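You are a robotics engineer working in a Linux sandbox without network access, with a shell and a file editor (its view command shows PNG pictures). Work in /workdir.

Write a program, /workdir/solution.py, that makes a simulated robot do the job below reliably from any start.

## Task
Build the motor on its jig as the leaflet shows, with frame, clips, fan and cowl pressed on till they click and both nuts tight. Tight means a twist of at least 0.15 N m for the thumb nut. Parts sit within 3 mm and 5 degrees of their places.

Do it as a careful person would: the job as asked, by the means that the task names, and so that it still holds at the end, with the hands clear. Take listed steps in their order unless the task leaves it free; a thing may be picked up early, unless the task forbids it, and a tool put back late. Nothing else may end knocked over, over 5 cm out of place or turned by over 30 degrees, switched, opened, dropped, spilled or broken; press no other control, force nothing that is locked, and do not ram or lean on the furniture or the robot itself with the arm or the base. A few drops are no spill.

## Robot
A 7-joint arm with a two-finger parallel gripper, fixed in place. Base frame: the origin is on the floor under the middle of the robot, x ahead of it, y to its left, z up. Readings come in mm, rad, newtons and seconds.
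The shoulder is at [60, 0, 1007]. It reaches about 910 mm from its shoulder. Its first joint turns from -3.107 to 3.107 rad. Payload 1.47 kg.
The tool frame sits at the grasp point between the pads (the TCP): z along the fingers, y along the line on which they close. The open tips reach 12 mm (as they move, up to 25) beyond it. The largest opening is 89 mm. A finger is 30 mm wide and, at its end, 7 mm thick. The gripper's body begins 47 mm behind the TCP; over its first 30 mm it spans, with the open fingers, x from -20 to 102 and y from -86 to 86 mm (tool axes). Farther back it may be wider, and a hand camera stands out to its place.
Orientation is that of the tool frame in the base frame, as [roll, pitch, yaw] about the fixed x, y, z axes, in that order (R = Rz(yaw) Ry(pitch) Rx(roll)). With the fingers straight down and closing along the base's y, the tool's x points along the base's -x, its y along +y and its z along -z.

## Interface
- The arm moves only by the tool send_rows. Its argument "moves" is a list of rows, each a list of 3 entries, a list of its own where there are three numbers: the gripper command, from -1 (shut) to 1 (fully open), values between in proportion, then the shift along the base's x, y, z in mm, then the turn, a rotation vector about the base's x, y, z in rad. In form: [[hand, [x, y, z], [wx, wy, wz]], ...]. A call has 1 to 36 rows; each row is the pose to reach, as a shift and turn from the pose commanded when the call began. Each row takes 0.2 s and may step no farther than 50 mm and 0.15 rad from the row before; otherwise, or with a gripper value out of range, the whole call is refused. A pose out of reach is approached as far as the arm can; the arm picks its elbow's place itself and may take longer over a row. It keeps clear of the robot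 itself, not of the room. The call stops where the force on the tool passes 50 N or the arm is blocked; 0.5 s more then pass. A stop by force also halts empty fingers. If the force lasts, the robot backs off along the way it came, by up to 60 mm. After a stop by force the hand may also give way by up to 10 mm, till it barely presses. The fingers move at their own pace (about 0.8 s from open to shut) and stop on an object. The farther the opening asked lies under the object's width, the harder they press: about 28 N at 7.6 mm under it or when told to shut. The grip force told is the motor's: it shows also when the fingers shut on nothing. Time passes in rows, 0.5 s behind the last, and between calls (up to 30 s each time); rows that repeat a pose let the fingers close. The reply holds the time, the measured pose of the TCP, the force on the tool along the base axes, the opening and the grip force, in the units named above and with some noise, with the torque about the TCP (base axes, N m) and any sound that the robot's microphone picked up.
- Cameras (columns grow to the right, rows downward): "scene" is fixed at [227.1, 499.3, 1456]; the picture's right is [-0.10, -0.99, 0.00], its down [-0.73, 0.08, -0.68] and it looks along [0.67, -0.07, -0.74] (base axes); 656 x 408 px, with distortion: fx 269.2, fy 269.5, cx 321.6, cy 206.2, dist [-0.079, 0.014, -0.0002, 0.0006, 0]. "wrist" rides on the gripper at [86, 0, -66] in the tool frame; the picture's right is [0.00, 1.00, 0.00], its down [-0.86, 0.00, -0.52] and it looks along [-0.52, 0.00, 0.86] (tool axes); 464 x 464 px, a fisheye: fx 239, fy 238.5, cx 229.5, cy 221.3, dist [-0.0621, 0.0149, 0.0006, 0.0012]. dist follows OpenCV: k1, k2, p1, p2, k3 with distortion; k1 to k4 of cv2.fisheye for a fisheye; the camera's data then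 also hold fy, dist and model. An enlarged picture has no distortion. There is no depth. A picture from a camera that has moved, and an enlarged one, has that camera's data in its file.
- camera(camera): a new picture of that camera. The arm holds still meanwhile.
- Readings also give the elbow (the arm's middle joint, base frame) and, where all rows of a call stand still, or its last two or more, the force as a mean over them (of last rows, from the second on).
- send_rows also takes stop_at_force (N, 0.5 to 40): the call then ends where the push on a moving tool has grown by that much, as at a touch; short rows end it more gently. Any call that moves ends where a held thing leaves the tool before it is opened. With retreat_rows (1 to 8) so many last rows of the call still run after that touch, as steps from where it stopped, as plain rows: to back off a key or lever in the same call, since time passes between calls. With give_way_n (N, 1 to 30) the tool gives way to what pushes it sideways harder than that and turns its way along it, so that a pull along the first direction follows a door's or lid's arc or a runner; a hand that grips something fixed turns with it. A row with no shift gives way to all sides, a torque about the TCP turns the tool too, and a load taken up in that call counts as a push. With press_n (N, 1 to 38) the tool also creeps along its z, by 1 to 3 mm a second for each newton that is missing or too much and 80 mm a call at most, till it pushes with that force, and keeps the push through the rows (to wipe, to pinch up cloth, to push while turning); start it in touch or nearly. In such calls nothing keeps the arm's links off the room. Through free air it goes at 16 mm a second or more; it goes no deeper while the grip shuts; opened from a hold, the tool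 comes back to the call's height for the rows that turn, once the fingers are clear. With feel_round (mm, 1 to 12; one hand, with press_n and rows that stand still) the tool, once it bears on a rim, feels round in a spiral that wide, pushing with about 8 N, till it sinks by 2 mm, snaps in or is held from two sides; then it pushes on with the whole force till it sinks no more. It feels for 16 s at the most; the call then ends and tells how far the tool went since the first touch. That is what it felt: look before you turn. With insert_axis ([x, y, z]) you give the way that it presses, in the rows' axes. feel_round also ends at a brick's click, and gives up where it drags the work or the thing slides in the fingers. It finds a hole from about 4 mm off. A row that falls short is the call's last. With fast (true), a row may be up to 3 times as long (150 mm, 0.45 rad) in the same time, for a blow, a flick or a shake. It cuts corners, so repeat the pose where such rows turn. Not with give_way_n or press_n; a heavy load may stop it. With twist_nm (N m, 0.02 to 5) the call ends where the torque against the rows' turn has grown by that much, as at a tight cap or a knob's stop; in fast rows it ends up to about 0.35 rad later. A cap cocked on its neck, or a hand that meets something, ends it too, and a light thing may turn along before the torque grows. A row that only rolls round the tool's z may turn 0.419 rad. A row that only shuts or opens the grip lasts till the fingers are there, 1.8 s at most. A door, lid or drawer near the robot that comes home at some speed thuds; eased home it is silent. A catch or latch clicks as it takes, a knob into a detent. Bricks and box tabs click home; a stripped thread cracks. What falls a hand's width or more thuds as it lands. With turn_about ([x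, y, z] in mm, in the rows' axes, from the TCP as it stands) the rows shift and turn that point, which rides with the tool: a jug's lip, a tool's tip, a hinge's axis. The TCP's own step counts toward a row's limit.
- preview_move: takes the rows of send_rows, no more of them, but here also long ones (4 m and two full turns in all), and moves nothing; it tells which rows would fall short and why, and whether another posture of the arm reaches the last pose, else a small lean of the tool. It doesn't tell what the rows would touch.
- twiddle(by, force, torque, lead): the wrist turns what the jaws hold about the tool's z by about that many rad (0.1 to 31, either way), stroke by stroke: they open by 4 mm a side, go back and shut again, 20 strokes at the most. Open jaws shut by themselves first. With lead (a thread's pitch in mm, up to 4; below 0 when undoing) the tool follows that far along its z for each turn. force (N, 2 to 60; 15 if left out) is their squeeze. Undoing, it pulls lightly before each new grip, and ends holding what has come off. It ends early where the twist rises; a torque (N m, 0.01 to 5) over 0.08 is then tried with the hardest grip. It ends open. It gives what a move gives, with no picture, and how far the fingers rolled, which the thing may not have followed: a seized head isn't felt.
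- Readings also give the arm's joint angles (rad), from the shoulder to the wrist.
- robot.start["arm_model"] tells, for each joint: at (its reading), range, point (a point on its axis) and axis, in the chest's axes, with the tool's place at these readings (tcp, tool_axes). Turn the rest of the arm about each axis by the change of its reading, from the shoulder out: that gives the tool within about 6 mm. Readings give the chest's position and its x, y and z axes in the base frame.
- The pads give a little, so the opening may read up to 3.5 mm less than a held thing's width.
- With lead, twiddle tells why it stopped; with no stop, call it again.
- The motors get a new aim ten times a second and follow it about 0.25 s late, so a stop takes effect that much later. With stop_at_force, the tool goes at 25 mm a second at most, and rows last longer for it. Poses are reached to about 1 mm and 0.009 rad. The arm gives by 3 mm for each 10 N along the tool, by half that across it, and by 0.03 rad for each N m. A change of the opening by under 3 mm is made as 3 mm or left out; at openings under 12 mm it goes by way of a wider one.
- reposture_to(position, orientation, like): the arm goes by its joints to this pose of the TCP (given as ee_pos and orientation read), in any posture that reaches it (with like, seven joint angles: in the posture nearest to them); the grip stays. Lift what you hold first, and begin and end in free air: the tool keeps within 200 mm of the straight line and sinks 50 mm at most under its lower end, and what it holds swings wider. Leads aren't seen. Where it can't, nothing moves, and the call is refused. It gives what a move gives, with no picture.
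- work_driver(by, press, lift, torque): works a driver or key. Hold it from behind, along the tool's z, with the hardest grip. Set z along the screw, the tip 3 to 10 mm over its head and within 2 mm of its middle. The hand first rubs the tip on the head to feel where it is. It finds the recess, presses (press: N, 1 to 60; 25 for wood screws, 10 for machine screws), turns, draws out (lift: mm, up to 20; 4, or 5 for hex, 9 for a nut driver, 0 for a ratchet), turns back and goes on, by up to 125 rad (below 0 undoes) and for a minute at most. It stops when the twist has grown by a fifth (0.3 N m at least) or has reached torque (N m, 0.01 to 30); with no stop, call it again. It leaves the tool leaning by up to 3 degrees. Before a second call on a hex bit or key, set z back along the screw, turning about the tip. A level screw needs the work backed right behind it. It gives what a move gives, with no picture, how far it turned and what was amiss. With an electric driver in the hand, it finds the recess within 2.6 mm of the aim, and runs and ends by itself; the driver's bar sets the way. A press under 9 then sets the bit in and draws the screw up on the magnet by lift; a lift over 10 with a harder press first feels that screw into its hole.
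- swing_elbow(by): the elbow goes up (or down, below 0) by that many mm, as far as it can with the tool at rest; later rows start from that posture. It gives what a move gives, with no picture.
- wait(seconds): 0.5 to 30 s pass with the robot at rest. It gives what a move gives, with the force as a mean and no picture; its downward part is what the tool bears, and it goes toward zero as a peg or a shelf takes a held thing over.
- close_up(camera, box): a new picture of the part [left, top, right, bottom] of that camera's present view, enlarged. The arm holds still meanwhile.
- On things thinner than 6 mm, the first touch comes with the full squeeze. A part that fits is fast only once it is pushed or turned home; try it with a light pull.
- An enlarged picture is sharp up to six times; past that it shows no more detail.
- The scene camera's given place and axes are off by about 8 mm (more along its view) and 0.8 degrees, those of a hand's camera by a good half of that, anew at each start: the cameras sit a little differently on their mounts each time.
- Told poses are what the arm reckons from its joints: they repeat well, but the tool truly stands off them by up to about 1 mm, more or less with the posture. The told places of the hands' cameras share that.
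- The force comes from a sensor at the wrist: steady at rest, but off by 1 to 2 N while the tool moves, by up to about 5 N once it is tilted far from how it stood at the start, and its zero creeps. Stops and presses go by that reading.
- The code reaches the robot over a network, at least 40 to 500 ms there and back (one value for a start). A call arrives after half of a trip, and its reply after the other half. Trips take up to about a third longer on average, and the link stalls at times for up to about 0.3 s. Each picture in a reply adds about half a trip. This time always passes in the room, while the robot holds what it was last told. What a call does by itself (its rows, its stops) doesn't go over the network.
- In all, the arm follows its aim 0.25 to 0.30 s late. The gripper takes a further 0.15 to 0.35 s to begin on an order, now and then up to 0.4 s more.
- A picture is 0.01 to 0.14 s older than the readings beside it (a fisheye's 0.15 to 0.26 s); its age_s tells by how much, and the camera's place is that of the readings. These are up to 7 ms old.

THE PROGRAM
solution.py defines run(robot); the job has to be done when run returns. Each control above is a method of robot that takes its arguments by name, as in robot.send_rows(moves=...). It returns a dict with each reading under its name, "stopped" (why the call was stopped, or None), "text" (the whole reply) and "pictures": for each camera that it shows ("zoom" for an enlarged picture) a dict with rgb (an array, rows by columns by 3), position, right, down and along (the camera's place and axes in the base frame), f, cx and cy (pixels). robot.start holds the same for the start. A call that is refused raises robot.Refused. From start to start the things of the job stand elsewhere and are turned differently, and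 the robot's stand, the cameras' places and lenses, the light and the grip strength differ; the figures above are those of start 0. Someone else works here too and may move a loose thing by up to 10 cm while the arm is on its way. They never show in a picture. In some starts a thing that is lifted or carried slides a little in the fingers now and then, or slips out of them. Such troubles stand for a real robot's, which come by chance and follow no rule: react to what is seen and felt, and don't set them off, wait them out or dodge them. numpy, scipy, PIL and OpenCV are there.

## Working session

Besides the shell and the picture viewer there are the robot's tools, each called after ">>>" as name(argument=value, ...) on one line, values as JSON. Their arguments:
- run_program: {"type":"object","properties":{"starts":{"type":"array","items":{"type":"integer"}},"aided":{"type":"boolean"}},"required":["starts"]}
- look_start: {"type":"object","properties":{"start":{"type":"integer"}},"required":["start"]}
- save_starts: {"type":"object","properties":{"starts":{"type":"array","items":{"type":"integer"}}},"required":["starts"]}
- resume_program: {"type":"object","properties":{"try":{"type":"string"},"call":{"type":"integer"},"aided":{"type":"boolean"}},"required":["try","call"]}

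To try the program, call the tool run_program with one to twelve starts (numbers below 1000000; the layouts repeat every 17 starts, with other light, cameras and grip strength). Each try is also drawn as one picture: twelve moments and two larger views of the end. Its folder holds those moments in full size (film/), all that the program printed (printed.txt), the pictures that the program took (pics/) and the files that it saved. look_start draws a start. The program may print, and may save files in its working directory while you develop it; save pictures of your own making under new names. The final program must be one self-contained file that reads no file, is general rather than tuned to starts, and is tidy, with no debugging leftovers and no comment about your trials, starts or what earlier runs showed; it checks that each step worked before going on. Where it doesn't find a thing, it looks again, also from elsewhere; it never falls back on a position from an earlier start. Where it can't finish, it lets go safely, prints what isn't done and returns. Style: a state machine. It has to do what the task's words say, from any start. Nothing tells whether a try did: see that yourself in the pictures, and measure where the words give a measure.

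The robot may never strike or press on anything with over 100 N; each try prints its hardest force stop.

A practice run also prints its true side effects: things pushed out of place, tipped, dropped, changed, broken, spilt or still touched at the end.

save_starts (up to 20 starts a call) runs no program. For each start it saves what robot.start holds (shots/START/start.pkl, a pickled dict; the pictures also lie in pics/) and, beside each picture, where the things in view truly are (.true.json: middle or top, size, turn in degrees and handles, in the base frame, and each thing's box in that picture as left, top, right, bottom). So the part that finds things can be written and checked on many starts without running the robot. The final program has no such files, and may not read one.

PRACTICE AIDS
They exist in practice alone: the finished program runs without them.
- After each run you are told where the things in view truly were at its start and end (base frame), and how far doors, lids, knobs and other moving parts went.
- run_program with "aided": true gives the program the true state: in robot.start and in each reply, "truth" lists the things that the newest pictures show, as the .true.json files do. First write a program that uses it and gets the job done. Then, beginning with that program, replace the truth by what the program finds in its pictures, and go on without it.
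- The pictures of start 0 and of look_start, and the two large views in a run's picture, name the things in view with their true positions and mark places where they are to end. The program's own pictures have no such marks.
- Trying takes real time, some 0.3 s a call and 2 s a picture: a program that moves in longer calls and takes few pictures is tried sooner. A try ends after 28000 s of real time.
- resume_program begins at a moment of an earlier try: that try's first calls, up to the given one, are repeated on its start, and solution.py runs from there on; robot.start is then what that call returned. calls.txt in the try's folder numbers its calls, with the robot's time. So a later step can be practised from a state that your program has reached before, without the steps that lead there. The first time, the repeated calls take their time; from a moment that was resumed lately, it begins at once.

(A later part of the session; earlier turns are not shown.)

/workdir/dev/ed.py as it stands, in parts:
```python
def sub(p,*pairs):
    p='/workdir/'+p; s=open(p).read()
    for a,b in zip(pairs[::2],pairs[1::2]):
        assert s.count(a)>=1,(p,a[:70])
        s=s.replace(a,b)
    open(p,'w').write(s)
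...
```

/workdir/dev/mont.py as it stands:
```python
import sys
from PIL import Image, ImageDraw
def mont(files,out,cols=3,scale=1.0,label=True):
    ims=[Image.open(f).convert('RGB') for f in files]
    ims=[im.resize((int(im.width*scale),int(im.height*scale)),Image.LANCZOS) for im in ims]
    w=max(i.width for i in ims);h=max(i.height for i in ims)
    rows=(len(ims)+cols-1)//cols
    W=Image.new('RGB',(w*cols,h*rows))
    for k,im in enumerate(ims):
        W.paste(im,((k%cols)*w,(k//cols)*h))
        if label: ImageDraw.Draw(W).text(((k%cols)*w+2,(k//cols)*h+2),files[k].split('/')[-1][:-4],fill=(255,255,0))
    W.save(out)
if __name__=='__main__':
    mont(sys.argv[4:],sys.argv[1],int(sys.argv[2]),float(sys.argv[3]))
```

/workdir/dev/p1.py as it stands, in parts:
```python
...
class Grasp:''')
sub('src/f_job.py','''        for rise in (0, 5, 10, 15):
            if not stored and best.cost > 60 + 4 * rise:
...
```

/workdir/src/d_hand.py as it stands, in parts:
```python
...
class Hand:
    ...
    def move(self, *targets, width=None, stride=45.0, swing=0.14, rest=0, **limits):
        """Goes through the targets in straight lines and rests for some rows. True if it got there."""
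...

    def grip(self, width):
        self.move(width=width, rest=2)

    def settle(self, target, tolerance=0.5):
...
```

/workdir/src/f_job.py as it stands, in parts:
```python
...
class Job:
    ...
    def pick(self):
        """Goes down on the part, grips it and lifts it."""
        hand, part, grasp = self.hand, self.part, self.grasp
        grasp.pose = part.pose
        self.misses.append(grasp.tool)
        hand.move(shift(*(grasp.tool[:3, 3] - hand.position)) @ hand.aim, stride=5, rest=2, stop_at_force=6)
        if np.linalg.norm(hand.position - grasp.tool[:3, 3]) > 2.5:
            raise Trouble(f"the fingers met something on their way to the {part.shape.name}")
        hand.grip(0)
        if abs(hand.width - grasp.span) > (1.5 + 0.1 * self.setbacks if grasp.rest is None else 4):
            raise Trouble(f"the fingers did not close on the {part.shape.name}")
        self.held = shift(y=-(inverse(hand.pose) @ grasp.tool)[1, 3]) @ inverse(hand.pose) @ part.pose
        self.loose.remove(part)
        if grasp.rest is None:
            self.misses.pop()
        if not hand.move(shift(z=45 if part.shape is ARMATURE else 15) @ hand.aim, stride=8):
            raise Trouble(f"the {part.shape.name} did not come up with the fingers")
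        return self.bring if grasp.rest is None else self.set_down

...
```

```bash
cd /workdir; cat dev/t_dev.py; cat dev/ed.py; cat dev/lg2.sh dev/ov.sh; ls; ls tries | tail -30
```

```text
# ===== dev harness =====
import pickle, time, json, os, traceback, io
np.set_printoptions(precision=2,suppress=True,linewidth=170)
_SH={k:v for k,v in list(globals().items()) if isinstance(v,Shape)}
_SH.update({'H:'+k:HOLDERS[v] for k,v in list(_SH.items()) if v in HOLDERS})
class _P(pickle.Pickler):
    def persistent_id(s,o):
        if isinstance(o,Shape): return [k for k,v in _SH.items() if v is o][0]
        if isinstance(o,_Proxy) or isinstance(o,Plan): return 'ROBOT'
    def reducer_override(s,o):
        if type(o).__name__ in ('Thing','Hand','Palette','Job','View','Grasp','DropJob') and not isinstance(o,type):
            return (dict,([('__cls',type(o).__name__.replace('Drop','')),('d',o.__dict__)],))
        return NotImplemented
def _dump(o,f):
    with open(f,'wb') as h: _P(h).dump(o)
def _load(f,robot):
    class U(pickle.Unpickler):
        def persistent_load(s,k): return robot if k=='ROBOT' else _SH[k]
    memo={}
    def fix(o):
        if isinstance(o,dict) and '__cls' in o:
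            if id(o) not in memo:
                c=globals()[o['__cls']]; n=c.__new__(c); memo[id(o)]=n
                n.__dict__.update({k:fix(v) for k,v in o['d'].items()})
            return memo[id(o)]
        if isinstance(o,list): return [fix(x) for x in o]
        if isinstance(o,tuple): return tuple(fix(x) for x in o)
        return o
    root=U(open(f,'rb')).load()
    return fix(root)
_LOG=None
_last=['']
def log(*a):
    if a and str(a[0]).startswith(('!! TEST','==')): _last[0]=a[0]
    print(*a,file=_LOG,flush=True)
class _Proxy:
    def __init__(s,r): s.r=r; s.n=0; s.start=r.start; s.Refused=r.Refused; s.job=None
    def __getattr__(s,name):
        f=getattr(s.r,name)
        def g(**kw):
            s.n+=1
            rep=f(**kw)
            if 'ee_pos' in rep and name not in('camera','close_up'):
                k={a:b for a,b in kw.items() if a not in('moves','like','orientation','position')}
                p=np.array(rep['ee_pos'])
                if s.job and s.job.jig and s.job.palette: p=carry(inverse(s.job.jig.pose),p)
                known=('time_s','ee_pos','orientation','wrist_force','moment','opening','grasp_force','joint angles','elbow','chest','joints allow','mean force')
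                extra=[l for l in rep['text'].splitlines() if not l.startswith(known)]
                extra=[l[:17] if l.startswith('stopped in row') and 'as much as was asked' in l else l for l in extra]
                k={a[:4]:b for a,b in k.items()}
                log(f"   #{s.n} {name if name!='send_rows' else len(kw['moves'])} {k or ''} t{rep['time_s']:.0f} p{p.round(1)} F{np.array(rep['wrist_force'])} w{rep['opening']}",*extra)
            return rep
        return g
_fit=fit; _R=None; _quiet=[False]; _cnt=[0]; _scores=[]
def fit(views,thing,slack,screens=(),pivot=None,reach=1.2):
    r=_fit(views,thing,slack,screens,pivot,reach)
    _scores.append(round(r.score,2))
    if not _quiet[0]:
      job=_R.job
      for v in views:
        _cnt[0]+=1
        im=cv2.resize(v.picture['rgb'][...,::-1],None,fx=1.5,fy=1.5,interpolation=cv2.INTER_CUBIC)
        im=(np.clip(im/np.percentile(im,99.5),0,1)**0.75*255).astype(np.uint8).copy()
        e=v.edges_of(r,screens)
        for p in (v.project(carry(r.pose,e[:,:3])) if len(e) else []): cv2.circle(im,(int((p[0]+.5)*1.5),int((p[1]+.5)*1.5)),1,(0,0,255),-1)
        nm=f"ov/{_R.n:04d}_{_cnt[0]%10}_{r.shape.name.replace(' ','')[:8]}.jpg"; cv2.imwrite(nm,im)
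      L=inverse(job.jig.pose)@r.pose
      log(f"   fit {nm[3:-4]} s{r.score:.2f} n{len(e)} J{L[:3,3]} yaw{yaw_of(L)/DEG:.1f} up{L[:2,2]/DEG}")
    return r
_identify=identify
def identify(views,shape,spot,screens):
    q=_quiet[0]; _quiet[0]=True; t=time.time(); n=len(_scores); r=_identify(views,shape,spot,screens); _quiet[0]=False
    log(f"   identify at {carry(inverse(_R.job.jig.pose),spot)} {time.time()-t:.0f}s",sorted(_scores[n:])[::-1][:8],f'tilt {tilt_of(r.pose)/DEG:.0f} bottom {r.bottom-_R.job.bench:.1f}')
    fit(views,r,[1e-4]*6,screens); _quiet[0]=q
    return r
_seen=Hand.seen
def _seen2(self,picture):
    v=_seen(self,picture)
    if self.robot.job.palette: pickle.dump(dict(picture=picture,tool=v.tool,width=v.width,reading=v.reading,mount=self.mount,bias=self.bias),open(f'views/{self.robot.n:04d}.pkl','wb'))
    return v
Hand.seen=_seen2
class DropJob(Job):
    k=None; armed=False
    @property
    def step(self): return STEPS[self.k or 0]
    @property
    def accounted_for(self): return sum(t.shape is self.step.shape for t in self.loose)>=sum(s.shape is self.step.shape for s in STEPS)
    def choose(self):
        if self.k is None:
            if not self.todo: return None
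            self.k=self.todo.pop(0); self.armed=True; self.setbacks=0; self.n0=_R.n
            self.rng=np.random.default_rng(int(abs(self.jig.pose[0,3])*1e4)+self.k+len(self.todo))
        if not self.armed:
            others=[t for t in self.loose[:-1] if t.shape is self.step.shape]
            for t in others: t.score=-9
        try: return Job.choose(self)
        finally:
            for t in self.loose: t.score=max(t.score,0.8)
    def bring(self):
        hand=self.hand
        if self.armed:
            self.armed=False; r=self.rng
            to=self.jig.pose[:3,3]-hand.position; to[2]=0
            T=shift(*to/np.linalg.norm(to)*r.uniform(10,50))@hand.aim
            T=T@pose(lean=(r.uniform(-.35,.35),r.choice([.45,-.45]) if hand.spare_reach(T)>100 else .3,0))
            self.ferry(shift(z=30)@T); hand.grip(hand.width+25); hand.move(shift(z=60)@hand.aim); hand.move(width=0,rest=4)
            raise Trouble('test drop')
        self.measure_held()
        print(f'OK {self.step.shape.name} calls {self.n0}-{_R.n} setbacks {self.setbacks}')
        self.ferry(shift(z=50)@self.grasp.tool); hand.move(self.grasp.tool,stride=4,rest=1,stop_at_force=5); self.let_go()
        self.loose.append(self.part); self.k=None
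        return self.choose
    def withdraw(self):
        print(f'FAILED {self.step.shape.name} calls {self.n0}-{_R.n}: {self.trouble}'); self.hand.grip(self.hand.width+8); self.held=None; self.k=None
        return self.choose
    def survey(self):
        if self.first_sights: self.trouble='not found'; return self.withdraw
        return Job.survey(self)
_run=Hand.run; _plan={}; _arm=[None]
def _run2(self,poses,**limits):
    if _arm[0] is None: return _run(self,poses,**limits)
    k=min(_arm[0],len(poses)-1); _arm[0]=None
    rows=self.rows(poses[:k+4]); c=float(np.clip(2*(self.width+9)/WIDEST-1,-1,1))
    for r in rows[max(k-1,0):]: r[0]=c
    log(f'!! TEST DROP at row {k} of {len(poses)}'); print(f'test drop step {len(self.robot.job.built)} {self.robot.job.step.shape.name} call {self.robot.n} row {k}/{len(poses)}')
    self.read(self.robot.send_rows(moves=rows)); self.aim=self.pose.copy()
    return False
Hand.run=_run2
def run(robot):
    global _LOG,_R,CRAMPED
    _LOG=open('log.txt','w')
    for d in('ov','views','st'): os.makedirs(d,exist_ok=True)
    cfg=json.load(open('/workdir/dev/cfg.json'))
    _R=R=_Proxy(robot)
    if robot.start['time_s']>1:
        job,name,R.n=_load(cfg['state'],R); state=getattr(job,cfg.get('goto') or name)
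        print('replay off by',job.hand.position-robot.start['ee_pos']); job.hand.read(robot.start); job.hand.aim=job.hand.pose.copy()
        if os.path.exists('/workdir/dev/hook.py'): exec(open('/workdir/dev/hook.py').read())
    else:
        job=Job(R); state=job.find_jig
    if cfg.get('drops'): job.__class__=DropJob; job.todo=list(cfg['drops'])
    rng=np.random.default_rng(int(job.hand.lens['rgb'].sum())+cfg.get('seed',0))
    if cfg.get('slips'): _plan.update({int(k):int(max(rng.uniform(0.4,4.5)-1.2,0)/0.2) for k in rng.choice(cfg.get('among') or range(19),cfg['slips'],replace=False)})
    nudges=set(rng.choice([3,4,7,8,9,10,11,12,14,15,16,17,18],cfg.get('nudges',0),replace=False).tolist()); cramped=CRAMPED
    R.job=job; t0=time.time(); last=None
    while state:
        name=state.__name__
        if name in('choose','check','set_down'): _dump((job,name,R.n),f'st/{R.n:04d}_{len(job.built)}_{name}.pkl')
        if len(job.built)>=cfg.get('until',99) and name=='choose': break
        log(f"== {len(job.built)} {job.step.shape.name if len(job.built)<len(STEPS) else ''} {name} call {R.n} real {time.time()-t0:.0f}")
        _quiet[0]=name in('find_jig','calibrate','survey','search')
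        if name=='bring' and len(job.built) in _plan: _arm[0]=_plan.pop(len(job.built))
        CRAMPED=cramped
        if name=='choose' and len(job.built) in nudges and (job.setbacks or len(job.built) not in _plan): nudges.remove(len(job.built)); CRAMPED=-1
        sb=job.setbacks; job.trouble_before=job.trouble; job.trouble=''
        held=None if job.held is None else job.held.copy()
        try: state=job.advance(state) if hasattr(job,'advance') else state()
        except Exception as e:
            log(traceback.format_exc()[-900:]); print('EXC',name,repr(e)); break
        if not job.trouble: job.trouble=job.trouble_before
        else:
            log('!! SETBACK',name,job.trouble); (name=='bring' and 'TEST' in _last[0]) or print(f'  s{len(job.built)} {name} #{R.n}: {job.trouble[4:44]}')
        if name=='calibrate': log('cal',_scores[-8:])
        if name=='touch_jig': log('jig',job.jig.pose[:3,3],yaw_of(job.jig.pose)/DEG,'mount',job.hand.mount[:3,3],turn_of(job.hand.mount)/DEG)
        if name in('survey',): log(' | '.join(f"{t.shape.name[:7]} {t.score:.2f} {t.middle[:2].round()}" for t in job.loose))
        if name=='count_in' and sb: print(f'  step {len(job.built)-1} done after {sb} setbacks')
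        if name=='choose' and state==job.nudge: print('  nudge',R.n); log(f"   nudge cost {job.grasp.cost:.0f}",*[carry(inverse(job.jig.pose),p[:3,3]) for p in job.push])
        if name=='choose' and state==job.approach:
            log('   joints',np.array(job.hand.reply['joint angles']))
            g=job.grasp; T=g.tool; log(f"   grasp at {T[:3,3]} wrist {wrist_turn(T)/DEG:.0f} tilt {180-tilt_of(T)/DEG:.0f} room {clearance(T,g.span+g.play,job.obstacles(job.part)):.0f} cost {g.cost:.0f} span {g.span:.1f}"+('' if g.rest is None else f" TURN to {tilt_of(g.rest)/DEG:.0f} slant {180-tilt_of(g.rest@g.hold)/DEG:.0f} drop {g.drop:.1f}"))
        if name=='bring' and held is not None and job.held is not None:
            c=(*job.step.grip,job.step.tips+3); log('   slip',carry(job.held,c)-carry(held,c),turn_of(job.held@inverse(held))/DEG)
    print('built',len(job.built),'real',round(time.time()-t0))
def sub(p,*pairs):
    p='/workdir/'+p; s=open(p).read()
    for a,b in zip(pairs[::2],pairs[1::2]):
        assert s.count(a)>=1,(p,a[:70])
        s=s.replace(a,b)
    open(p,'w').write(s)
def between(p,a,b,new):
    p='/workdir/'+p; s=open(p).read()
    i=s.index(a); j=s.index(b,i) if b else len(s)
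    open(p,'w').write(s[:i]+new+s[j:])
#!/bin/bash
# lg2.sh run from to [width]: condensed log between call numbers
cd /workdir; awk -v a=$2 -v b=$3 '{ if (match($0,/call [0-9]+/)) n=substr($0,RSTART+5,RLENGTH-5)+0; else if (match($0,/^   #[0-9]+/)) n=substr($0,5,RLENGTH-4)+0; if(n>=a&&n<=b)print}' runs/$1*/log.txt | grep -v -E "^   #[0-9]+ [0-9]+  t.*w[0-9.]+$|^== .* (approach|pick|release|choose|recover) |joints" | sed -E 's/; the commanded pose is now the measured one//; s/ +/ /g' | cut -c1-${4:-200}
#!/bin/bash
# ov.sh run from to [cols scale]
cd /workdir; f=$(ls runs/$1*/ov/* | awk -F/ -v a=$2 -v b=$3 '{n=substr($NF,1,4)+0; if(n>=a&&n<=b)print}')
python3 dev/mont.py pics/m.png ${4:-4} ${5:-0.55} $f
__pycache__
dev
pics
runs
shots
solution.py
src
src_021
start0ls: cannot access 'tries': No such file or directory
```

```bash
cd /workdir; ls runs | tail -20
```

```text
027_start20
027_start22
027_start23
027_start24
028_start25
028_start26
028_start27
028_start28
028_start29
028_start30
028_start31
028_start32
029_start33
029_start34
029_start35
029_start36
029_start37
029_start38
029_start39
029_start40
```

```bash
cd /workdir/dev; cat > /tmp/e1.py <<'EOF'
from ed import *
sub('src/d_hand.py',
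"""    def grip(self, width):
        self.move(width=width, rest=2)
""",
"""    def grip(self, width):
        return self.move(width=width, rest=2)
""")
sub('src/f_job.py',
"""            hand.grip(0)
            if hand.width > 4:
                slid,""",
"""            if hand.grip(0) and hand.width > 4:
                slid,""")
EOF
PYTHONPATH=. python3 /tmp/e1.py; cd ..; grep -h "stopped" runs/029_start3*/log.txt | grep -E "^   #[0-9]+ 2 " | sed -E 's/.*w[0-9.]+ //' | sort | uniq -c | sort -rn | head; echo '{"until":99,"slips":5,"among":[1,1,2,3,4,5,6,7,9,11,13,14,15,16,17,18],"seed":3}' > dev/cfg.json; dev/build.sh t_dev.py
```

```text
      1 the tool went since the first touch: [-3.6, 3.0, -44.2] stops so far: 1, the hardest at 53 N stopped in row 2: it sank and bears again, or is held from two sides; the commanded pose is now the measured one
      1 the tool went since the first touch: [-3.4, 0.6, -4.9] heard: snap stopped in row 2: it sank and bears again, or is held from two sides; the commanded pose is now the measured one
      1 the tool went since the first touch: [-3.3, 0.1, -5.0] heard: snap stopped in row 2: it sank and bears again, or is held from two sides; the commanded pose is now the measured one
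      1 the tool went since the first touch: [-2.6, 0.7, -4.8] heard: snap stopped in row 2: it sank and bears again, or is held from two sides; the commanded pose is now the measured one
      1 the tool went since the first touch: [-0.8, -0.5, -12.6] stopped in row 2: it sank and bears again, or is held from two sides; the commanded pose is now the measured one
      1 the tool went since the first touch: [-0.7, -1.6, -35.6] stopped in row 2: it sank and bears again, or is held from two sides; the commanded pose is now the measured one
      1 the tool went since the first touch: [-0.5, -0.3, -27.2] stopped in row 2: it sank and bears again, or is held from two sides; the commanded pose is now the measured one
      1 the tool went since the first touch: [-0.1, 0.0, 0.0] stopped in row 2: it sank and bears again, or is held from two sides; the commanded pose is now the measured one
      1 stops so far: 1, the hardest at 53 N stopped in row 1: the force on the tool passed its limit at 53 N (the readings are from after the stop); the commanded pose is now the measured one
```

```bash
cd /workdir/dev; cat > /tmp/e1.py <<'EOF'
from ed import *
sub('src/d_hand.py',
"""        return self.move(width=width, rest=2)
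""",
"""        self.move(width=width, rest=2)
""")
sub('src/f_job.py',
"""            if hand.grip(0) and hand.width > 4:
                slid,""",
"""            hand.grip(0)
            if hand.width > 4 and not hand.reply["stopped"]:
                slid,""")
EOF
PYTHONPATH=. python3 /tmp/e1.py; cd ..; dev/build.sh t_dev.py
```

```text
(no output)
```

>>> run_program(starts=[41,42,43,44,45,46,47,48])

```text
start 41: the program ran to its end; ended at 1624 s after 650 calls; force stops 0; side effects: none; picture: runs/030_start41/film.png
truly, at the start (base frame, mm): drive end shield middle [391.0, 266.0, 752.0], turned -33.0 degrees; small ball bearing middle [765.0, 197.0, 762.0], turned -45.0 degrees; small ball bearing middle [804.0, 158.0, 762.0], turned -45.0 degrees; curved magnet middle [257.0, 388.0, 767.0], turned -16.0 degrees; curved magnet middle [352.0, 459.0, 767.0], turned 134.0 degrees; small armature middle [400.0, 520.0, 821.0], turned -45.0 degrees; brush plate middle [861.0, 101.0, 764.0], turned -45.0 degrees; small carbon brush middle [502.0, 149.0, 747.0], turned -84.0 degrees; spacer sleeve middle [650.0, -18.0, 750.0], turned -62.0 degrees; small carbon brush middle [571.0, 46.0, 747.0], turned -47.0 degrees; spacer sleeve middle [666.0, -88.0, 750.0], turned -40.0 degrees; fan end shield middle [419.0, 380.0, 748.0], turned -32.0 degrees; motor frame middle [507.0, 448.0, 795.0], turned -29.0 degrees; brush clip middle [612.0, 105.0, 748.0], turned -7.0 degrees; thumb nut middle [707.0, 21.0, 747.0], turned -52.0 degrees; brush clip middle [658.0, 34.0, 748.0], turned -26.0 degrees
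truly, at the end (base frame, mm): drive end shield middle [593.0, 255.0, 786.0], turned -46.0 degrees; brush plate middle [593.0, 255.0, 850.0], turned -46.0 degrees; fan end shield middle [593.0, 255.0, 878.0], turned -46.0 degrees; motor frame middle [593.0, 255.0, 839.0], turned -46.0 degrees; thumb nut middle [623.0, 224.0, 889.0], turned -123.0 degrees; thumb nut middle [563.0, 286.0, 889.0], turned -80.0 degrees; cooling fan middle [593.0, 255.0, 891.0], turned -77.0 degrees; fan cowl middle [593.0, 255.0, 894.0], turned -106.0 degrees; leaflet middle [779.0, 478.0, 873.0], turned -50.0 degrees
test drop step 1 bearing call 69 row 7/22
  step 1 done after 2 setbacks
  s4 pick #180: magnet did not come up with the fingers
  step 4 done after 2 setbacks
test drop step 7 brush call 254 row 0/23
  step 7 done after 1 setbacks
  s8 choose #291: fingers cannot get at the brush
  step 8 done after 1 setbacks
test drop step 11 sleeve call 375 row 0/32
  s11 insert #401: sleeve does not go in
  step 11 done after 2 setbacks
  step 13 done after 1 setbacks
test drop step 14 fan end shield call 476 row 0/27
  step 14 done after 1 setbacks
test drop step 17 fan call 591 row 0/29
  step 17 done after 1 setbacks
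The motor is built.
built 19 real 1641

start 42: the program ran to its end; ended at 1686 s after 654 calls; force stops 0; side effects: none; picture: runs/030_start42/film.png
truly, at the start (base frame, mm): drive end shield middle [346.0, 308.0, 752.0], turned -31.0 degrees; small ball bearing middle [765.0, 197.0, 762.0], turned -45.0 degrees; small ball bearing middle [804.0, 158.0, 762.0], turned -45.0 degrees; curved magnet middle [222.0, 390.0, 767.0], turned -47.0 degrees; curved magnet middle [383.0, 431.0, 767.0], turned 116.0 degrees; small armature middle [400.0, 520.0, 821.0], turned -45.0 degrees; brush plate middle [861.0, 101.0, 764.0], turned -45.0 degrees; small carbon brush middle [525.0, 115.0, 747.0], turned -61.0 degrees; spacer sleeve middle [714.0, 64.0, 750.0], turned -37.0 degrees; small carbon brush middle [618.0, 17.0, 747.0], turned -51.0 degrees; spacer sleeve middle [755.0, -33.0, 750.0], turned -19.0 degrees; fan end shield middle [456.0, 363.0, 748.0], turned -47.0 degrees; motor frame middle [606.0, 403.0, 795.0], turned -36.0 degrees; brush clip middle [479.0, 102.0, 748.0], turned -51.0 degrees; thumb nut middle [702.0, 9.0, 747.0], turned -55.0 degrees; brush clip middle [570.0, 90.0, 748.0], turned -11.0 degrees
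truly, at the end (base frame, mm): drive end shield middle [594.0, 254.0, 786.0], turned -45.0 degrees; brush plate middle [595.0, 255.0, 850.0], turned -46.0 degrees; spacer sleeve middle [565.0, 285.0, 860.0], turned -50.0 degrees; fan end shield middle [595.0, 254.0, 878.0], turned 134.0 degrees; motor frame middle [594.0, 254.0, 839.0], turned -46.0 degrees; thumb nut middle [564.0, 285.0, 889.0], turned -78.0 degrees; thumb nut middle [625.0, 224.0, 889.0], turned -81.0 degrees; cooling fan middle [595.0, 254.0, 891.0], turned -147.0 degrees; fan cowl middle [595.0, 254.0, 894.0], turned -93.0 degrees; leaflet middle [776.0, 512.0, 873.0], turned -43.0 degrees
test drop step 1 bearing call 68 row 1/22
  step 1 done after 1 setbacks
test drop step 2 frame call 100 row 5/16
  step 2 done after 3 setbacks
test drop step 6 brush plate call 235 row 0/35
  step 6 done after 1 setbacks
test drop step 14 fan end shield call 430 row 11/25
  step 14 done after 1 setbacks
  s15 bring #465: thumb nut was lost or held up on the way
  step 15 done after 1 setbacks
test drop step 16 thumb nut call 551 row 9/31
  step 16 done after 3 setbacks
The motor is built.
built 19 real 1467

start 43: the program ran to its end; ended at 1551 s after 603 calls; force stops 0; side effects: none; picture: runs/030_start43/film.png
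truly, at the start (base frame, mm): drive end shield middle [400.0, 240.0, 752.0], turned -32.0 degrees; small ball bearing middle [765.0, 197.0, 762.0], turned -45.0 degrees; small ball bearing middle [804.0, 158.0, 762.0], turned -45.0 degrees; curved magnet middle [288.0, 321.0, 767.0], turned -28.0 degrees; curved magnet middle [295.0, 417.0, 767.0], turned 134.0 degrees; small armature middle [400.0, 520.0, 821.0], turned -45.0 degrees; brush plate middle [861.0, 101.0, 764.0], turned -45.0 degrees; small carbon brush middle [656.0, 117.0, 747.0], turned -54.0 degrees; spacer sleeve middle [661.0, -37.0, 750.0], turned -67.0 degrees; small carbon brush middle [591.0, -11.0, 747.0], turned -13.0 degrees; spacer sleeve middle [732.0, -97.0, 750.0], turned -51.0 degrees; fan end shield middle [477.0, 364.0, 748.0], turned -25.0 degrees; motor frame middle [607.0, 378.0, 795.0], turned -36.0 degrees; brush clip middle [577.0, 68.0, 748.0], turned -40.0 degrees; thumb nut middle [713.0, 20.0, 747.0], turned -46.0 degrees; brush clip middle [704.0, 90.0, 748.0], turned -29.0 degrees
truly, at the end (base frame, mm): drive end shield middle [595.0, 254.0, 786.0], turned -46.0 degrees; brush plate middle [596.0, 254.0, 850.0], turned -46.0 degrees; fan end shield middle [596.0, 255.0, 878.0], turned 134.0 degrees; motor frame middle [595.0, 254.0, 839.0], turned -46.0 degrees; thumb nut middle [625.0, 223.0, 889.0], turned -116.0 degrees; thumb nut middle [566.0, 285.0, 889.0], turned -132.0 degrees; cooling fan middle [596.0, 254.0, 891.0], turned -93.0 degrees; fan cowl middle [596.0, 255.0, 894.0], turned -95.0 degrees; leaflet middle [754.0, 521.0, 873.0], turned -45.0 degrees
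test drop step 1 bearing call 71 row 5/22
  step 1 done after 1 setbacks
test drop step 5 armature call 173 row 13/33
  step 5 done after 3 setbacks
  s11 approach #344: sleeve is not where it was
test drop step 11 sleeve call 356 row 1/30
  step 11 done after 2 setbacks
  step 12 done after 1 setbacks
test drop step 16 thumb nut call 506 row 0/42
  step 16 done after 1 setbacks
The motor is built.
built 19 real 1500

start 44: the program ran to its end; ended at 1454 s after 701 calls; force stops 9, the hardest at 66 N; side effects: none; picture: runs/030_start44/film.png
truly, at the start (base frame, mm): drive end shield middle [357.0, 316.0, 752.0], turned -48.0 degrees; small ball bearing middle [765.0, 197.0, 762.0], turned -45.0 degrees; small ball bearing middle [804.0, 158.0, 762.0], turned -45.0 degrees; curved magnet middle [381.0, 370.0, 767.0], turned -40.0 degrees; curved magnet middle [302.0, 284.0, 767.0], turned 124.0 degrees; small armature middle [400.0, 520.0, 821.0], turned -45.0 degrees; brush plate middle [861.0, 101.0, 764.0], turned -45.0 degrees; small carbon brush middle [505.0, 114.0, 747.0], turned -33.0 degrees; spacer sleeve middle [633.0, -35.0, 750.0], turned -51.0 degrees; small carbon brush middle [652.0, 16.0, 747.0], turned -39.0 degrees; spacer sleeve middle [709.0, -65.0, 750.0], turned -25.0 degrees; fan end shield middle [461.0, 372.0, 748.0], turned -41.0 degrees; motor frame middle [547.0, 447.0, 795.0], turned -63.0 degrees; brush clip middle [533.0, 138.0, 748.0], turned -39.0 degrees; thumb nut middle [708.0, 2.0, 747.0], turned -31.0 degrees; brush clip middle [630.0, 75.0, 748.0], turned -76.0 degrees
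truly, at the end (base frame, mm): drive end shield middle [595.0, 255.0, 786.0], turned -46.0 degrees; small ball bearing middle [804.0, 158.0, 762.0], turned -45.0 degrees; small armature middle [595.0, 255.0, 827.0], turned -150.0 degrees; brush plate middle [595.0, 254.0, 850.0], turned -45.0 degrees; spacer sleeve middle [633.0, -35.0, 750.0], turned -51.0 degrees; small carbon brush middle [632.0, 74.0, 764.0], turned -44.0 degrees; spacer sleeve middle [709.0, -65.0, 750.0], turned -25.0 degrees; fan end shield middle [461.0, 372.0, 748.0], turned -41.0 degrees; motor frame middle [595.0, 255.0, 839.0], turned 135.0 degrees; brush clip middle [533.0, 138.0, 748.0], turned -39.0 degrees; thumb nut middle [708.0, 2.0, 747.0], turned -31.0 degrees; brush clip middle [629.0, 75.0, 748.0], turned -78.0 degrees; thumb nut middle [793.0, -2.0, 747.0], turned -32.0 degrees; cooling fan middle [673.0, 127.0, 747.0], turned -56.0 degrees; fan cowl middle [737.0, 67.0, 752.0], turned -50.0 degrees; leaflet middle [787.0, 470.0, 873.0], turned -44.0 degrees
  step 0 done after 1 setbacks
test drop step 1 bearing call 84 row 1/22
  step 1 done after 1 setbacks
test drop step 6 brush plate call 207 row 8/34
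  step 6 done after 1 setbacks
test drop step 7 brush call 243 row 6/28
  step 7 done after 1 setbacks
  s8 pick #346: fingers did not close on the brush
  s8 pick #373: fingers did not close on the brush
  s8 choose #486: fingers cannot get at the brush
  s8 set_down #568: brush was lost or held up on the way
  s8 put_down #569: brush was lost or held up on the way
  s8 put_down #571: brush was lost or held up on the way
  s8 pick #602: fingers met something on their way to th
  s8 pick #629: fingers did not close on the brush
  s8 approach #655: brush is not where it was
  s8 set_down #689: brush was lost or held up on the way
  s8 put_down #690: brush was lost or held up on the way
  s8 put_down #692: brush was lost or held up on the way
  s8 recover #694: brush does not show in the fingers
  s8 put_down #695: brush was lost or held up on the way
  s8 recover #697: brush does not show in the fingers
  s8 put_down #698: brush was lost or held up on the way
  s8 put_down #699: brush was lost or held up on the way
Not done: brush, clip, clip, sleeve, sleeve, bearing, fan end shield, thumb nut, thumb nut, fan, cowl ().
built 8 real 1216

start 45: the program ran to its end; ended at 1600 s after 605 calls; force stops 0; side effects: none; picture: runs/030_start45/film.png
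truly, at the start (base frame, mm): drive end shield middle [439.0, 206.0, 752.0], turned -45.0 degrees; small ball bearing middle [765.0, 197.0, 762.0], turned -45.0 degrees; small ball bearing middle [804.0, 158.0, 762.0], turned -45.0 degrees; curved magnet middle [290.0, 370.0, 767.0], turned -42.0 degrees; curved magnet middle [300.0, 306.0, 767.0], turned 115.0 degrees; small armature middle [400.0, 520.0, 821.0], turned -45.0 degrees; brush plate middle [861.0, 101.0, 764.0], turned -45.0 degrees; small carbon brush middle [532.0, 170.0, 747.0], turned -38.0 degrees; spacer sleeve middle [645.0, -34.0, 750.0], turned -65.0 degrees; small carbon brush middle [596.0, 23.0, 747.0], turned -70.0 degrees; spacer sleeve middle [674.0, -72.0, 750.0], turned -54.0 degrees; fan end shield middle [418.0, 392.0, 748.0], turned -73.0 degrees; motor frame middle [568.0, 410.0, 795.0], turned -24.0 degrees; brush clip middle [704.0, 105.0, 748.0], turned -56.0 degrees; thumb nut middle [697.0, 31.0, 747.0], turned -61.0 degrees; brush clip middle [663.0, 5.0, 748.0], turned -36.0 degrees
truly, at the end (base frame, mm): drive end shield middle [595.0, 254.0, 786.0], turned -47.0 degrees; brush plate middle [595.0, 254.0, 850.0], turned -47.0 degrees; fan end shield middle [596.0, 254.0, 878.0], turned 133.0 degrees; motor frame middle [595.0, 254.0, 839.0], turned -47.0 degrees; thumb nut middle [566.0, 285.0, 889.0], turned -132.0 degrees; thumb nut middle [625.0, 223.0, 889.0], turned -75.0 degrees; cooling fan middle [596.0, 254.0, 891.0], turned -134.0 degrees; fan cowl middle [596.0, 254.0, 894.0], turned -99.0 degrees; leaflet middle [731.0, 514.0, 873.0], turned -45.0 degrees
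test drop step 1 bearing call 68 row 7/22
  step 1 done after 1 setbacks
test drop step 5 armature call 168 row 5/33
  step 5 done after 2 setbacks
test drop step 11 sleeve call 325 row 15/33
  step 11 done after 1 setbacks
  step 12 done after 1 setbacks
test drop step 13 bearing call 401 row 11/32
  step 13 done after 1 setbacks
  s14 approach #430: fan end shield is not where it was
test drop step 14 fan end shield call 442 row 4/42
  step 14 done after 2 setbacks
The motor is built.
built 19 real 1458

start 46: the program ran to its end; ended at 676 s after 310 calls; force stops 0; side effects: none; picture: runs/030_start46/film.png
truly, at the start (base frame, mm): drive end shield middle [397.0, 244.0, 752.0], turned -33.0 degrees; small ball bearing middle [765.0, 197.0, 762.0], turned -45.0 degrees; small ball bearing middle [804.0, 158.0, 762.0], turned -45.0 degrees; curved magnet middle [224.0, 370.0, 767.0], turned -29.0 degrees; curved magnet middle [399.0, 338.0, 767.0], turned 134.0 degrees; small armature middle [400.0, 520.0, 821.0], turned -45.0 degrees; brush plate middle [861.0, 101.0, 764.0], turned -45.0 degrees; small carbon brush middle [559.0, 51.0, 747.0], turned -16.0 degrees; spacer sleeve middle [586.0, -6.0, 750.0], turned -52.0 degrees; small carbon brush middle [598.0, 67.0, 747.0], turned -10.0 degrees; spacer sleeve middle [671.0, -52.0, 750.0], turned -80.0 degrees; fan end shield middle [463.0, 401.0, 748.0], turned -31.0 degrees; motor frame middle [541.0, 468.0, 795.0], turned -48.0 degrees; brush clip middle [685.0, 90.0, 748.0], turned -78.0 degrees; thumb nut middle [683.0, 5.0, 747.0], turned -46.0 degrees; brush clip middle [594.0, 141.0, 748.0], turned -46.0 degrees
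truly, at the end (base frame, mm): drive end shield middle [595.0, 254.0, 786.0], turned -47.0 degrees; small ball bearing middle [804.0, 158.0, 762.0], turned -45.0 degrees; curved magnet middle [582.0, 242.0, 815.0], turned 133.0 degrees; curved magnet middle [608.0, 266.0, 815.0], turned -48.0 degrees; small armature middle [595.0, 254.0, 827.0], turned -151.0 degrees; brush plate middle [846.0, 111.0, 769.0], turned -46.0 degrees; small carbon brush middle [559.0, 51.0, 747.0], turned -16.0 degrees; spacer sleeve middle [586.0, -6.0, 750.0], turned -52.0 degrees; small carbon brush middle [598.0, 67.0, 747.0], turned -10.0 degrees; spacer sleeve middle [671.0, -52.0, 750.0], turned -80.0 degrees; fan end shield middle [463.0, 401.0, 748.0], turned -31.0 degrees; motor frame middle [595.0, 254.0, 839.0], turned 134.0 degrees; brush clip middle [685.0, 90.0, 748.0], turned -78.0 degrees; thumb nut middle [683.0, 5.0, 747.0], turned -46.0 degrees; brush clip middle [594.0, 141.0, 748.0], turned -46.0 degrees; thumb nut middle [805.0, -53.0, 747.0], turned -73.0 degrees
  s3 pick #117: magnet did not come up with the fingers
  step 3 done after 1 setbacks
test drop step 6 brush plate call 194 row 2/34
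  s6 choose #203: fingers cannot get at the brush plate
  s6 choose #210: fingers cannot get at the brush plate
  s6 choose #217: fingers cannot get at the brush plate
  s6 choose #224: fingers cannot get at the brush plate
  s6 choose #231: fingers cannot get at the brush plate
  s6 choose #238: fingers cannot get at the brush plate
  s6 choose #245: fingers cannot get at the brush plate
  s6 choose #252: fingers cannot get at the brush plate
  s6 choose #259: fingers cannot get at the brush plate
  s6 choose #266: fingers cannot get at the brush plate
  s6 choose #273: fingers cannot get at the brush plate
  s6 choose #280: fingers cannot get at the brush plate
  s6 choose #287: fingers cannot get at the brush plate
  s6 choose #294: fingers cannot get at the brush plate
  s6 choose #301: fingers cannot get at the brush plate
  s6 choose #308: fingers cannot get at the brush plate
Not done: brush plate, brush, brush, clip, clip, sleeve, sleeve, bearing, fan end shield, thumb nut, thumb nut, fan, cowl ().
built 6 real 627

start 47: the program ran to its end; ended at 1392 s after 568 calls; force stops 0; side effects: none; picture: runs/030_start47/film.png
truly, at the start (base frame, mm): drive end shield middle [423.0, 248.0, 752.0], turned -42.0 degrees; small ball bearing middle [765.0, 197.0, 762.0], turned -45.0 degrees; small ball bearing middle [804.0, 158.0, 762.0], turned -45.0 degrees; curved magnet middle [251.0, 349.0, 767.0], turned -38.0 degrees; curved magnet middle [305.0, 410.0, 767.0], turned 160.0 degrees; small armature middle [400.0, 520.0, 821.0], turned -45.0 degrees; brush plate middle [861.0, 101.0, 764.0], turned -45.0 degrees; small carbon brush middle [541.0, 95.0, 747.0], turned -49.0 degrees; spacer sleeve middle [657.0, -21.0, 750.0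], turned -42.0 degrees; small carbon brush middle [611.0, -20.0, 747.0], turned -7.0 degrees; spacer sleeve middle [678.0, -68.0, 750.0], turned -45.0 degrees; fan end shield middle [444.0, 370.0, 748.0], turned -62.0 degrees; motor frame middle [512.0, 445.0, 795.0], turned -43.0 degrees; brush clip middle [571.0, 120.0, 748.0], turned -63.0 degrees; thumb nut middle [682.0, 6.0, 747.0], turned -53.0 degrees; brush clip middle [715.0, 80.0, 748.0], turned -25.0 degrees
truly, at the end (base frame, mm): drive end shield middle [594.0, 255.0, 786.0], turned -45.0 degrees; brush plate middle [594.0, 255.0, 850.0], turned -45.0 degrees; spacer sleeve middle [625.0, 225.0, 860.0], turned -90.0 degrees; fan end shield middle [595.0, 255.0, 878.0], turned 135.0 degrees; motor frame middle [594.0, 255.0, 839.0], turned -45.0 degrees; thumb nut middle [625.0, 225.0, 889.0], turned -122.0 degrees; thumb nut middle [564.0, 285.0, 889.0], turned -101.0 degrees; cooling fan middle [595.0, 255.0, 891.0], turned -78.0 degrees; fan cowl middle [595.0, 255.0, 894.0], turned -69.0 degrees; leaflet middle [811.0, 457.0, 873.0], turned -29.0 degrees
test drop step 1 bearing call 69 row 3/22
  step 1 done after 1 setbacks
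test drop step 3 magnet call 133 row 13/47
  step 3 done after 1 setbacks
test drop step 5 armature call 190 row 0/32
  s5 bring #194: armature was lost or held up on the way
  step 5 done after 2 setbacks
test drop step 13 bearing call 375 row 14/33
  s13 pick #391: fingers did not close on the bearing
  step 13 done after 2 setbacks
The motor is built.
built 19 real 1247

start 48: the program ran to its end; ended at 1255 s after 515 calls; force stops 0; side effects: mo frame on the floor; picture: runs/030_start48/film.png
truly, at the start (base frame, mm): drive end shield middle [360.0, 284.0, 752.0], turned -42.0 degrees; small ball bearing middle [765.0, 197.0, 762.0], turned -45.0 degrees; small ball bearing middle [804.0, 158.0, 762.0], turned -45.0 degrees; curved magnet middle [287.0, 354.0, 767.0], turned -15.0 degrees; curved magnet middle [295.0, 428.0, 767.0], turned 143.0 degrees; small armature middle [400.0, 520.0, 821.0], turned -45.0 degrees; brush plate middle [861.0, 101.0, 764.0], turned -45.0 degrees; small carbon brush middle [545.0, 48.0, 747.0], turned -61.0 degrees; spacer sleeve middle [664.0, -63.0, 750.0], turned -45.0 degrees; small carbon brush middle [602.0, 34.0, 747.0], turned -16.0 degrees; spacer sleeve middle [735.0, -108.0, 750.0], turned -10.0 degrees; fan end shield middle [403.0, 354.0, 748.0], turned -48.0 degrees; motor frame middle [523.0, 412.0, 795.0], turned -41.0 degrees; brush clip middle [546.0, 102.0, 748.0], turned -58.0 degrees; thumb nut middle [692.0, 14.0, 747.0], turned -65.0 degrees; brush clip middle [599.0, 90.0, 748.0], turned -44.0 degrees
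truly, at the end (base frame, mm): drive end shield middle [595.0, 253.0, 786.0], turned -43.0 degrees; small ball bearing middle [766.0, 188.0, 760.0], turned -33.0 degrees; small ball bearing middle [595.0, 253.0, 786.0], turned -87.0 degrees; curved magnet middle [287.0, 354.0, 767.0], turned -15.0 degrees; curved magnet middle [295.0, 428.0, 767.0], turned 143.0 degrees; small armature middle [400.0, 520.0, 821.0], turned -45.0 degrees; brush plate middle [861.0, 101.0, 764.0], turned -45.0 degrees; small carbon brush middle [545.0, 48.0, 747.0], turned -61.0 degrees; spacer sleeve middle [664.0, -63.0, 750.0], turned -45.0 degrees; small carbon brush middle [602.0, 34.0, 747.0], turned -16.0 degrees; spacer sleeve middle [735.0, -108.0, 750.0], turned -10.0 degrees; fan end shield middle [403.0, 354.0, 748.0], turned -48.0 degrees; motor frame middle [514.0, -553.0, 29.0], turned 10.0 degrees; brush clip middle [546.0, 102.0, 748.0], turned -58.0 degrees; thumb nut middle [692.0, 14.0, 747.0], turned -65.0 degrees; brush clip middle [599.0, 90.0, 748.0], turned -44.0 degrees
test drop step 1 bearing call 68 row 0/22
  step 1 done after 2 setbacks
test drop step 2 frame call 118 row 6/17
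  s2 approach #148: frame is not where it was
  s2 choose #221: rame is to be had
  s2 choose #294: rame is to be had
  s2 choose #367: rame is to be had
  s2 choose #440: rame is to be had
  s2 choose #513: rame is to be had
Not done: frame, magnet, magnet, armature, brush plate, brush, brush, clip, clip, sleeve, sleeve, bearing, fan end shield, thumb nut, thumb nut, fan, cowl ().
built 2 real 1263
```

```bash
cd /workdir; dev/lg2.sh 030_start44 236 400 190 | head -120
```

```text
 fit 0237_0_brush s0.90 n99 J[ 208.89 -129.05 -33.37] yaw6.4 up[0. 0.01]
 #241 7 {'stop': 6} t517 p[ 208.5 -120.7 -1.2] F[ 0.3 -0.1 -0.1] w21.5
== 7 brush bring call 243 real 415
!! TEST DROP at row 6 of 28
!! SETBACK bring the brush was lost or held up on the way
 slip [0. 0. 0.] [-0. 0. -0.]
== 7 brush search call 246 real 420
 identify at [162.02 100.77 -33.6 ] 12s [0.48, 0.47, 0.47, 0.46, 0.43, 0.43, 0.42, 0.42] tilt 90 bottom 0.1
 fit 0252_2_brush s0.34 n109 J[153.79 87.52 -26.61] yaw105.3 up[55.27 15.11]
 identify at [250.03 92.99 -33.6 ] 9s [0.21, 0.2, 0.19, 0.15, 0.15, 0.15, 0.13, 0.11] tilt 82 bottom -6.3
 fit 0256_4_brush s0.05 n115 J[239.14 94.41 -34.12] yaw123.8 up[-56.7 -2.53]
 identify at [267.96 101.55 -33.6 ] 8s [0.61, 0.45, 0.43, 0.33, 0.32, 0.31, 0.31, 0.31] tilt 83 bottom -5.5
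 fit 0264_6_brush s0.31 n109 J[269.51 107.79 -34.57] yaw84.4 up[ 0.15 56.91]
 identify at [280.71 105.74 -33.6 ] 9s [0.51, 0.43, 0.43, 0.42, 0.39, 0.37, 0.37, 0.34] tilt 1 bottom 0.1
 fit 0268_8_brush s0.22 n109 J[283.22 98.61 -33.81] yaw130.1 up[-0.79 0.9 ]
 identify at [293.45 109.93 -33.6 ] 6s [0.51, 0.47, 0.45, 0.44, 0.43, 0.4, 0.39, 0.36] tilt 85 bottom -4.1
 fit 0272_0_brush s0.35 n109 J[304.77 107.32 -32.95] yaw61.3 up[ 0.23 57.08]
 identify at [541.99 -61.72 -33.6 ] 3s [0.47, 0.43, 0.42, 0.41, 0.4, 0.38, 0.38, 0.38] tilt 2 bottom 0.5
 fit 0280_2_brush s0.31 n111 J[535.83 -62.69 -33.28] yaw-173.0 up[ 1.29 -0.86]
 identify at [294.53 121.7 -33.6 ] 6s [0.64, 0.52, 0.51, 0.51, 0.5, 0.46, 0.45, 0.45] tilt 92 bottom 2.9
 fit 0284_4_brush s0.40 n112 J[289.67 113.4 -22.13] yaw89.7 up[57.24 0.52]
 identify at [329.47 107.77 -33.6 ] 9s [0.53, 0.46, 0.45, 0.45, 0.44, 0.43, 0.43, 0.34] tilt 67 bottom 0.4
 fit 0288_6_brush s0.30 n112 J[331.47 105.04 -26.21] yaw175.9 up[ 0.11 52.91]
 identify at [-351.56 36.95 -33.6 ] 3s [0.68, 0.54, 0.52, 0.52, 0.51, 0.5, 0.49, 0.48] tilt 91 bottom -0.6
 fit 0298_8_brush s0.43 n109 J[-351.91 16.73 -29.52] yaw-117.3 up[-0.14 57.29]
 identify at [-344.06 54.95 -33.6 ] 5s [0.47, 0.47, 0.46, 0.46, 0.46, 0.45, 0.45, 0.45] tilt 89 bottom 0.3
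 fit 0302_0_brush s0.29 n109 J[-355.6 49.38 -26.39] yaw179.9 up[ 0.1 57.28]
 identify at [346.27 96.18 -33.6 ] 8s [0.67, 0.6, 0.53, 0.49, 0.46, 0.46, 0.46, 0.45] tilt 66 bottom 2.6
 fit 0308_2_brush s0.40 n113 J[348.91 103.81 -24.49] yaw-178.2 up[ 0.08 52.16]
 identify at [-297. 79.82 -33.6 ] 8s [0.72, 0.68, 0.58, 0.57, 0.56, 0.56, 0.55, 0.52] tilt 101 bottom 2.0
 fit 0314_4_brush s0.59 n109 J[-296.67 74.03 -23.69] yaw-48.2 up[ 0.24 56.32]
 grasp at [500.76 106.45 772.47] wrist -137 tilt 0 room 20 cost 11 span 10.0
 fit 0317_5_brush s0.94 n99 J[ 35.67 -162.14 -33.64] yaw-167.9 up[ 0.02 -0.04]
 #318 7 {'stop': 6} t686 p[ 37.4 -169.6 -2.3] F[ 0.4 -0.2 0. ] w21.5
== 7 brush bring call 320 real 591
 fit 0323_6_brush s0.93 n27 J[ 0.79 -25.25 134.8 ] yaw-0.3 up[-0.17 -2.42]
 fit 0324_7_brushpla s0.83 n175 J[ 0.87 0.41 70.08] yaw-0.6 up[-0.02 -0.08]
 slip [ 0.11 -0.01 -0.43] [ 0.1 2.43 -0.58]
== 7 brush insert call 324 real 604
 #328 6 {'stop': 5} t708 p[ 1.1 27. 107.9] F[-0.3 -0.2 4. ] w10.0
== 7 brush check call 330 real 610
 fit 0336_9_brush s0.72 n50 J[ 0.76 18.62 76.91] yaw-1.4 up[-0.47 0.49]
 fit 0336_1_brush s0.72 n50 J[ 0.77 18.65 76.91] yaw-1.5 up[-0.53 0.4 ]
== 7 brush count_in call 336 real 614
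 grasp at [450.05 518.13 775.68] wrist 82 tilt 11 room 1 cost 119 span 13.5 TURN to 90 slant 10 drop 0.0
 fit 0339_2_brush s0.44 n109 J[-302.67 74.18 -23.76] yaw-52.0 up[ 6.47 56.11]
 fit 0343_3_brush s0.49 n89 J[-302.83 74.35 -23.7 ] yaw-53.8 up[ 6.95 56.02]
 #345 6 {'stop': 6} t745 p[-293. 83.9 1.9] F[ 0.3 -0.1 -0.1] w25.2
!! SETBACK pick the fingers did not close on the brush
== 8 brush search call 347 real 647
 identify at [-298.41 24.82 -33.6 ] 5s [0.65, 0.54, 0.52, 0.5, 0.5, 0.5, 0.5, 0.49] tilt 2 bottom -0.0
 fit 0353_5_brush s0.48 n110 J[-296.86 27.65 -33.85] yaw124.0 up[-1.2 1.51]
 identify at [-321.69 39.76 -33.6 ] 6s [0.49, 0.46, 0.45, 0.43, 0.4, 0.39, 0.38, 0.37] tilt 90 bottom -0.3
 fit 0357_7_brush s0.27 n111 J[-334.34 29.68 -29.31] yaw149.6 up[41.62 39.37]
 identify at [-319.49 58.84 -33.6 ] 8s [0.44, 0.41, 0.41, 0.4, 0.38, 0.38, 0.35, 0.35] tilt 92 bottom 0.5
 fit 0361_9_brush s0.25 n110 J[-319.87 56.88 -28.12] yaw-58.6 up[-23.37 52.27]
 identify at [-298.07 78.77 -33.6 ] 7s [0.66, 0.65, 0.63, 0.61, 0.59, 0.56, 0.55, 0.54] tilt 94 bottom 0.8
 fit 0367_1_brush s0.49 n109 J[-296.16 74.08 -27.41] yaw-101.8 up[ 0.52 57.18]
 grasp at [447.36 516.66 776.05] wrist 79 tilt 31 room -1 cost 161 span 13.5 TURN to 90 slant 30 drop 0.0
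 fit 0369_2_brush s0.68 n76 J[-296.88 73.93 -28.32] yaw-107.2 up[ 0.73 57.24]
 #372 6 {'stop': 6} t812 p[-290.2 82.2 1.7] F[0.2 0.1 0. ] w18.9
!! SETBACK pick the fingers did not close on the brush
== 8 brush search call 374 real 724
 identify at [-298.41 24.82 -33.6 ] 3s [0.63, 0.6, 0.56, 0.52, 0.5, 0.5, 0.5, 0.49] tilt 2 bottom -0.1
 fit 0380_4_brush s0.44 n109 J[-297.18 28. -33.89] yaw119.7 up[-0.99 1.66]
 identify at [-320.63 38.7 -33.6 ] 5s [0.53, 0.51, 0.45, 0.45, 0.39, 0.37, 0.37, 0.37] tilt 90 bottom 0.1
 fit 0384_6_brush s0.24 n112 J[-309.48 35.93 -28.97] yaw13.5 up[-54.14 18.74]
 identify at [-319.49 58.84 -33.6 ] 6s [0.49, 0.49, 0.46, 0.44, 0.41, 0.4, 0.34, 0.33] tilt 87 bottom 0.2
 fit 0388_8_brush s0.29 n110 J[-328.76 62.96 -25.98] yaw113.3 up[52.37 23.03]
 identify at [-298.07 78.77 -33.6 ] 7s [0.75, 0.64, 0.61, 0.6, 0.57, 0.56, 0.54, 0.52] tilt 91 bottom 1.2
 fit 0394_0_brush s0.45 n110 J[-299.72 73.64 -25.39] yaw177.2 up[ 2.82 57.22]
 identify at [-309.7 86.24 -33.6 ] 5s [0.62, 0.62, 0.6, 0.56, 0.54, 0.54, 0.53, 0.5] tilt 94 bottom 0.3
 fit 0398_2_brush s0.33 n110 J[-299.36 74.85 -25.39] yaw179.1 up[ 0.99 57.18]
```

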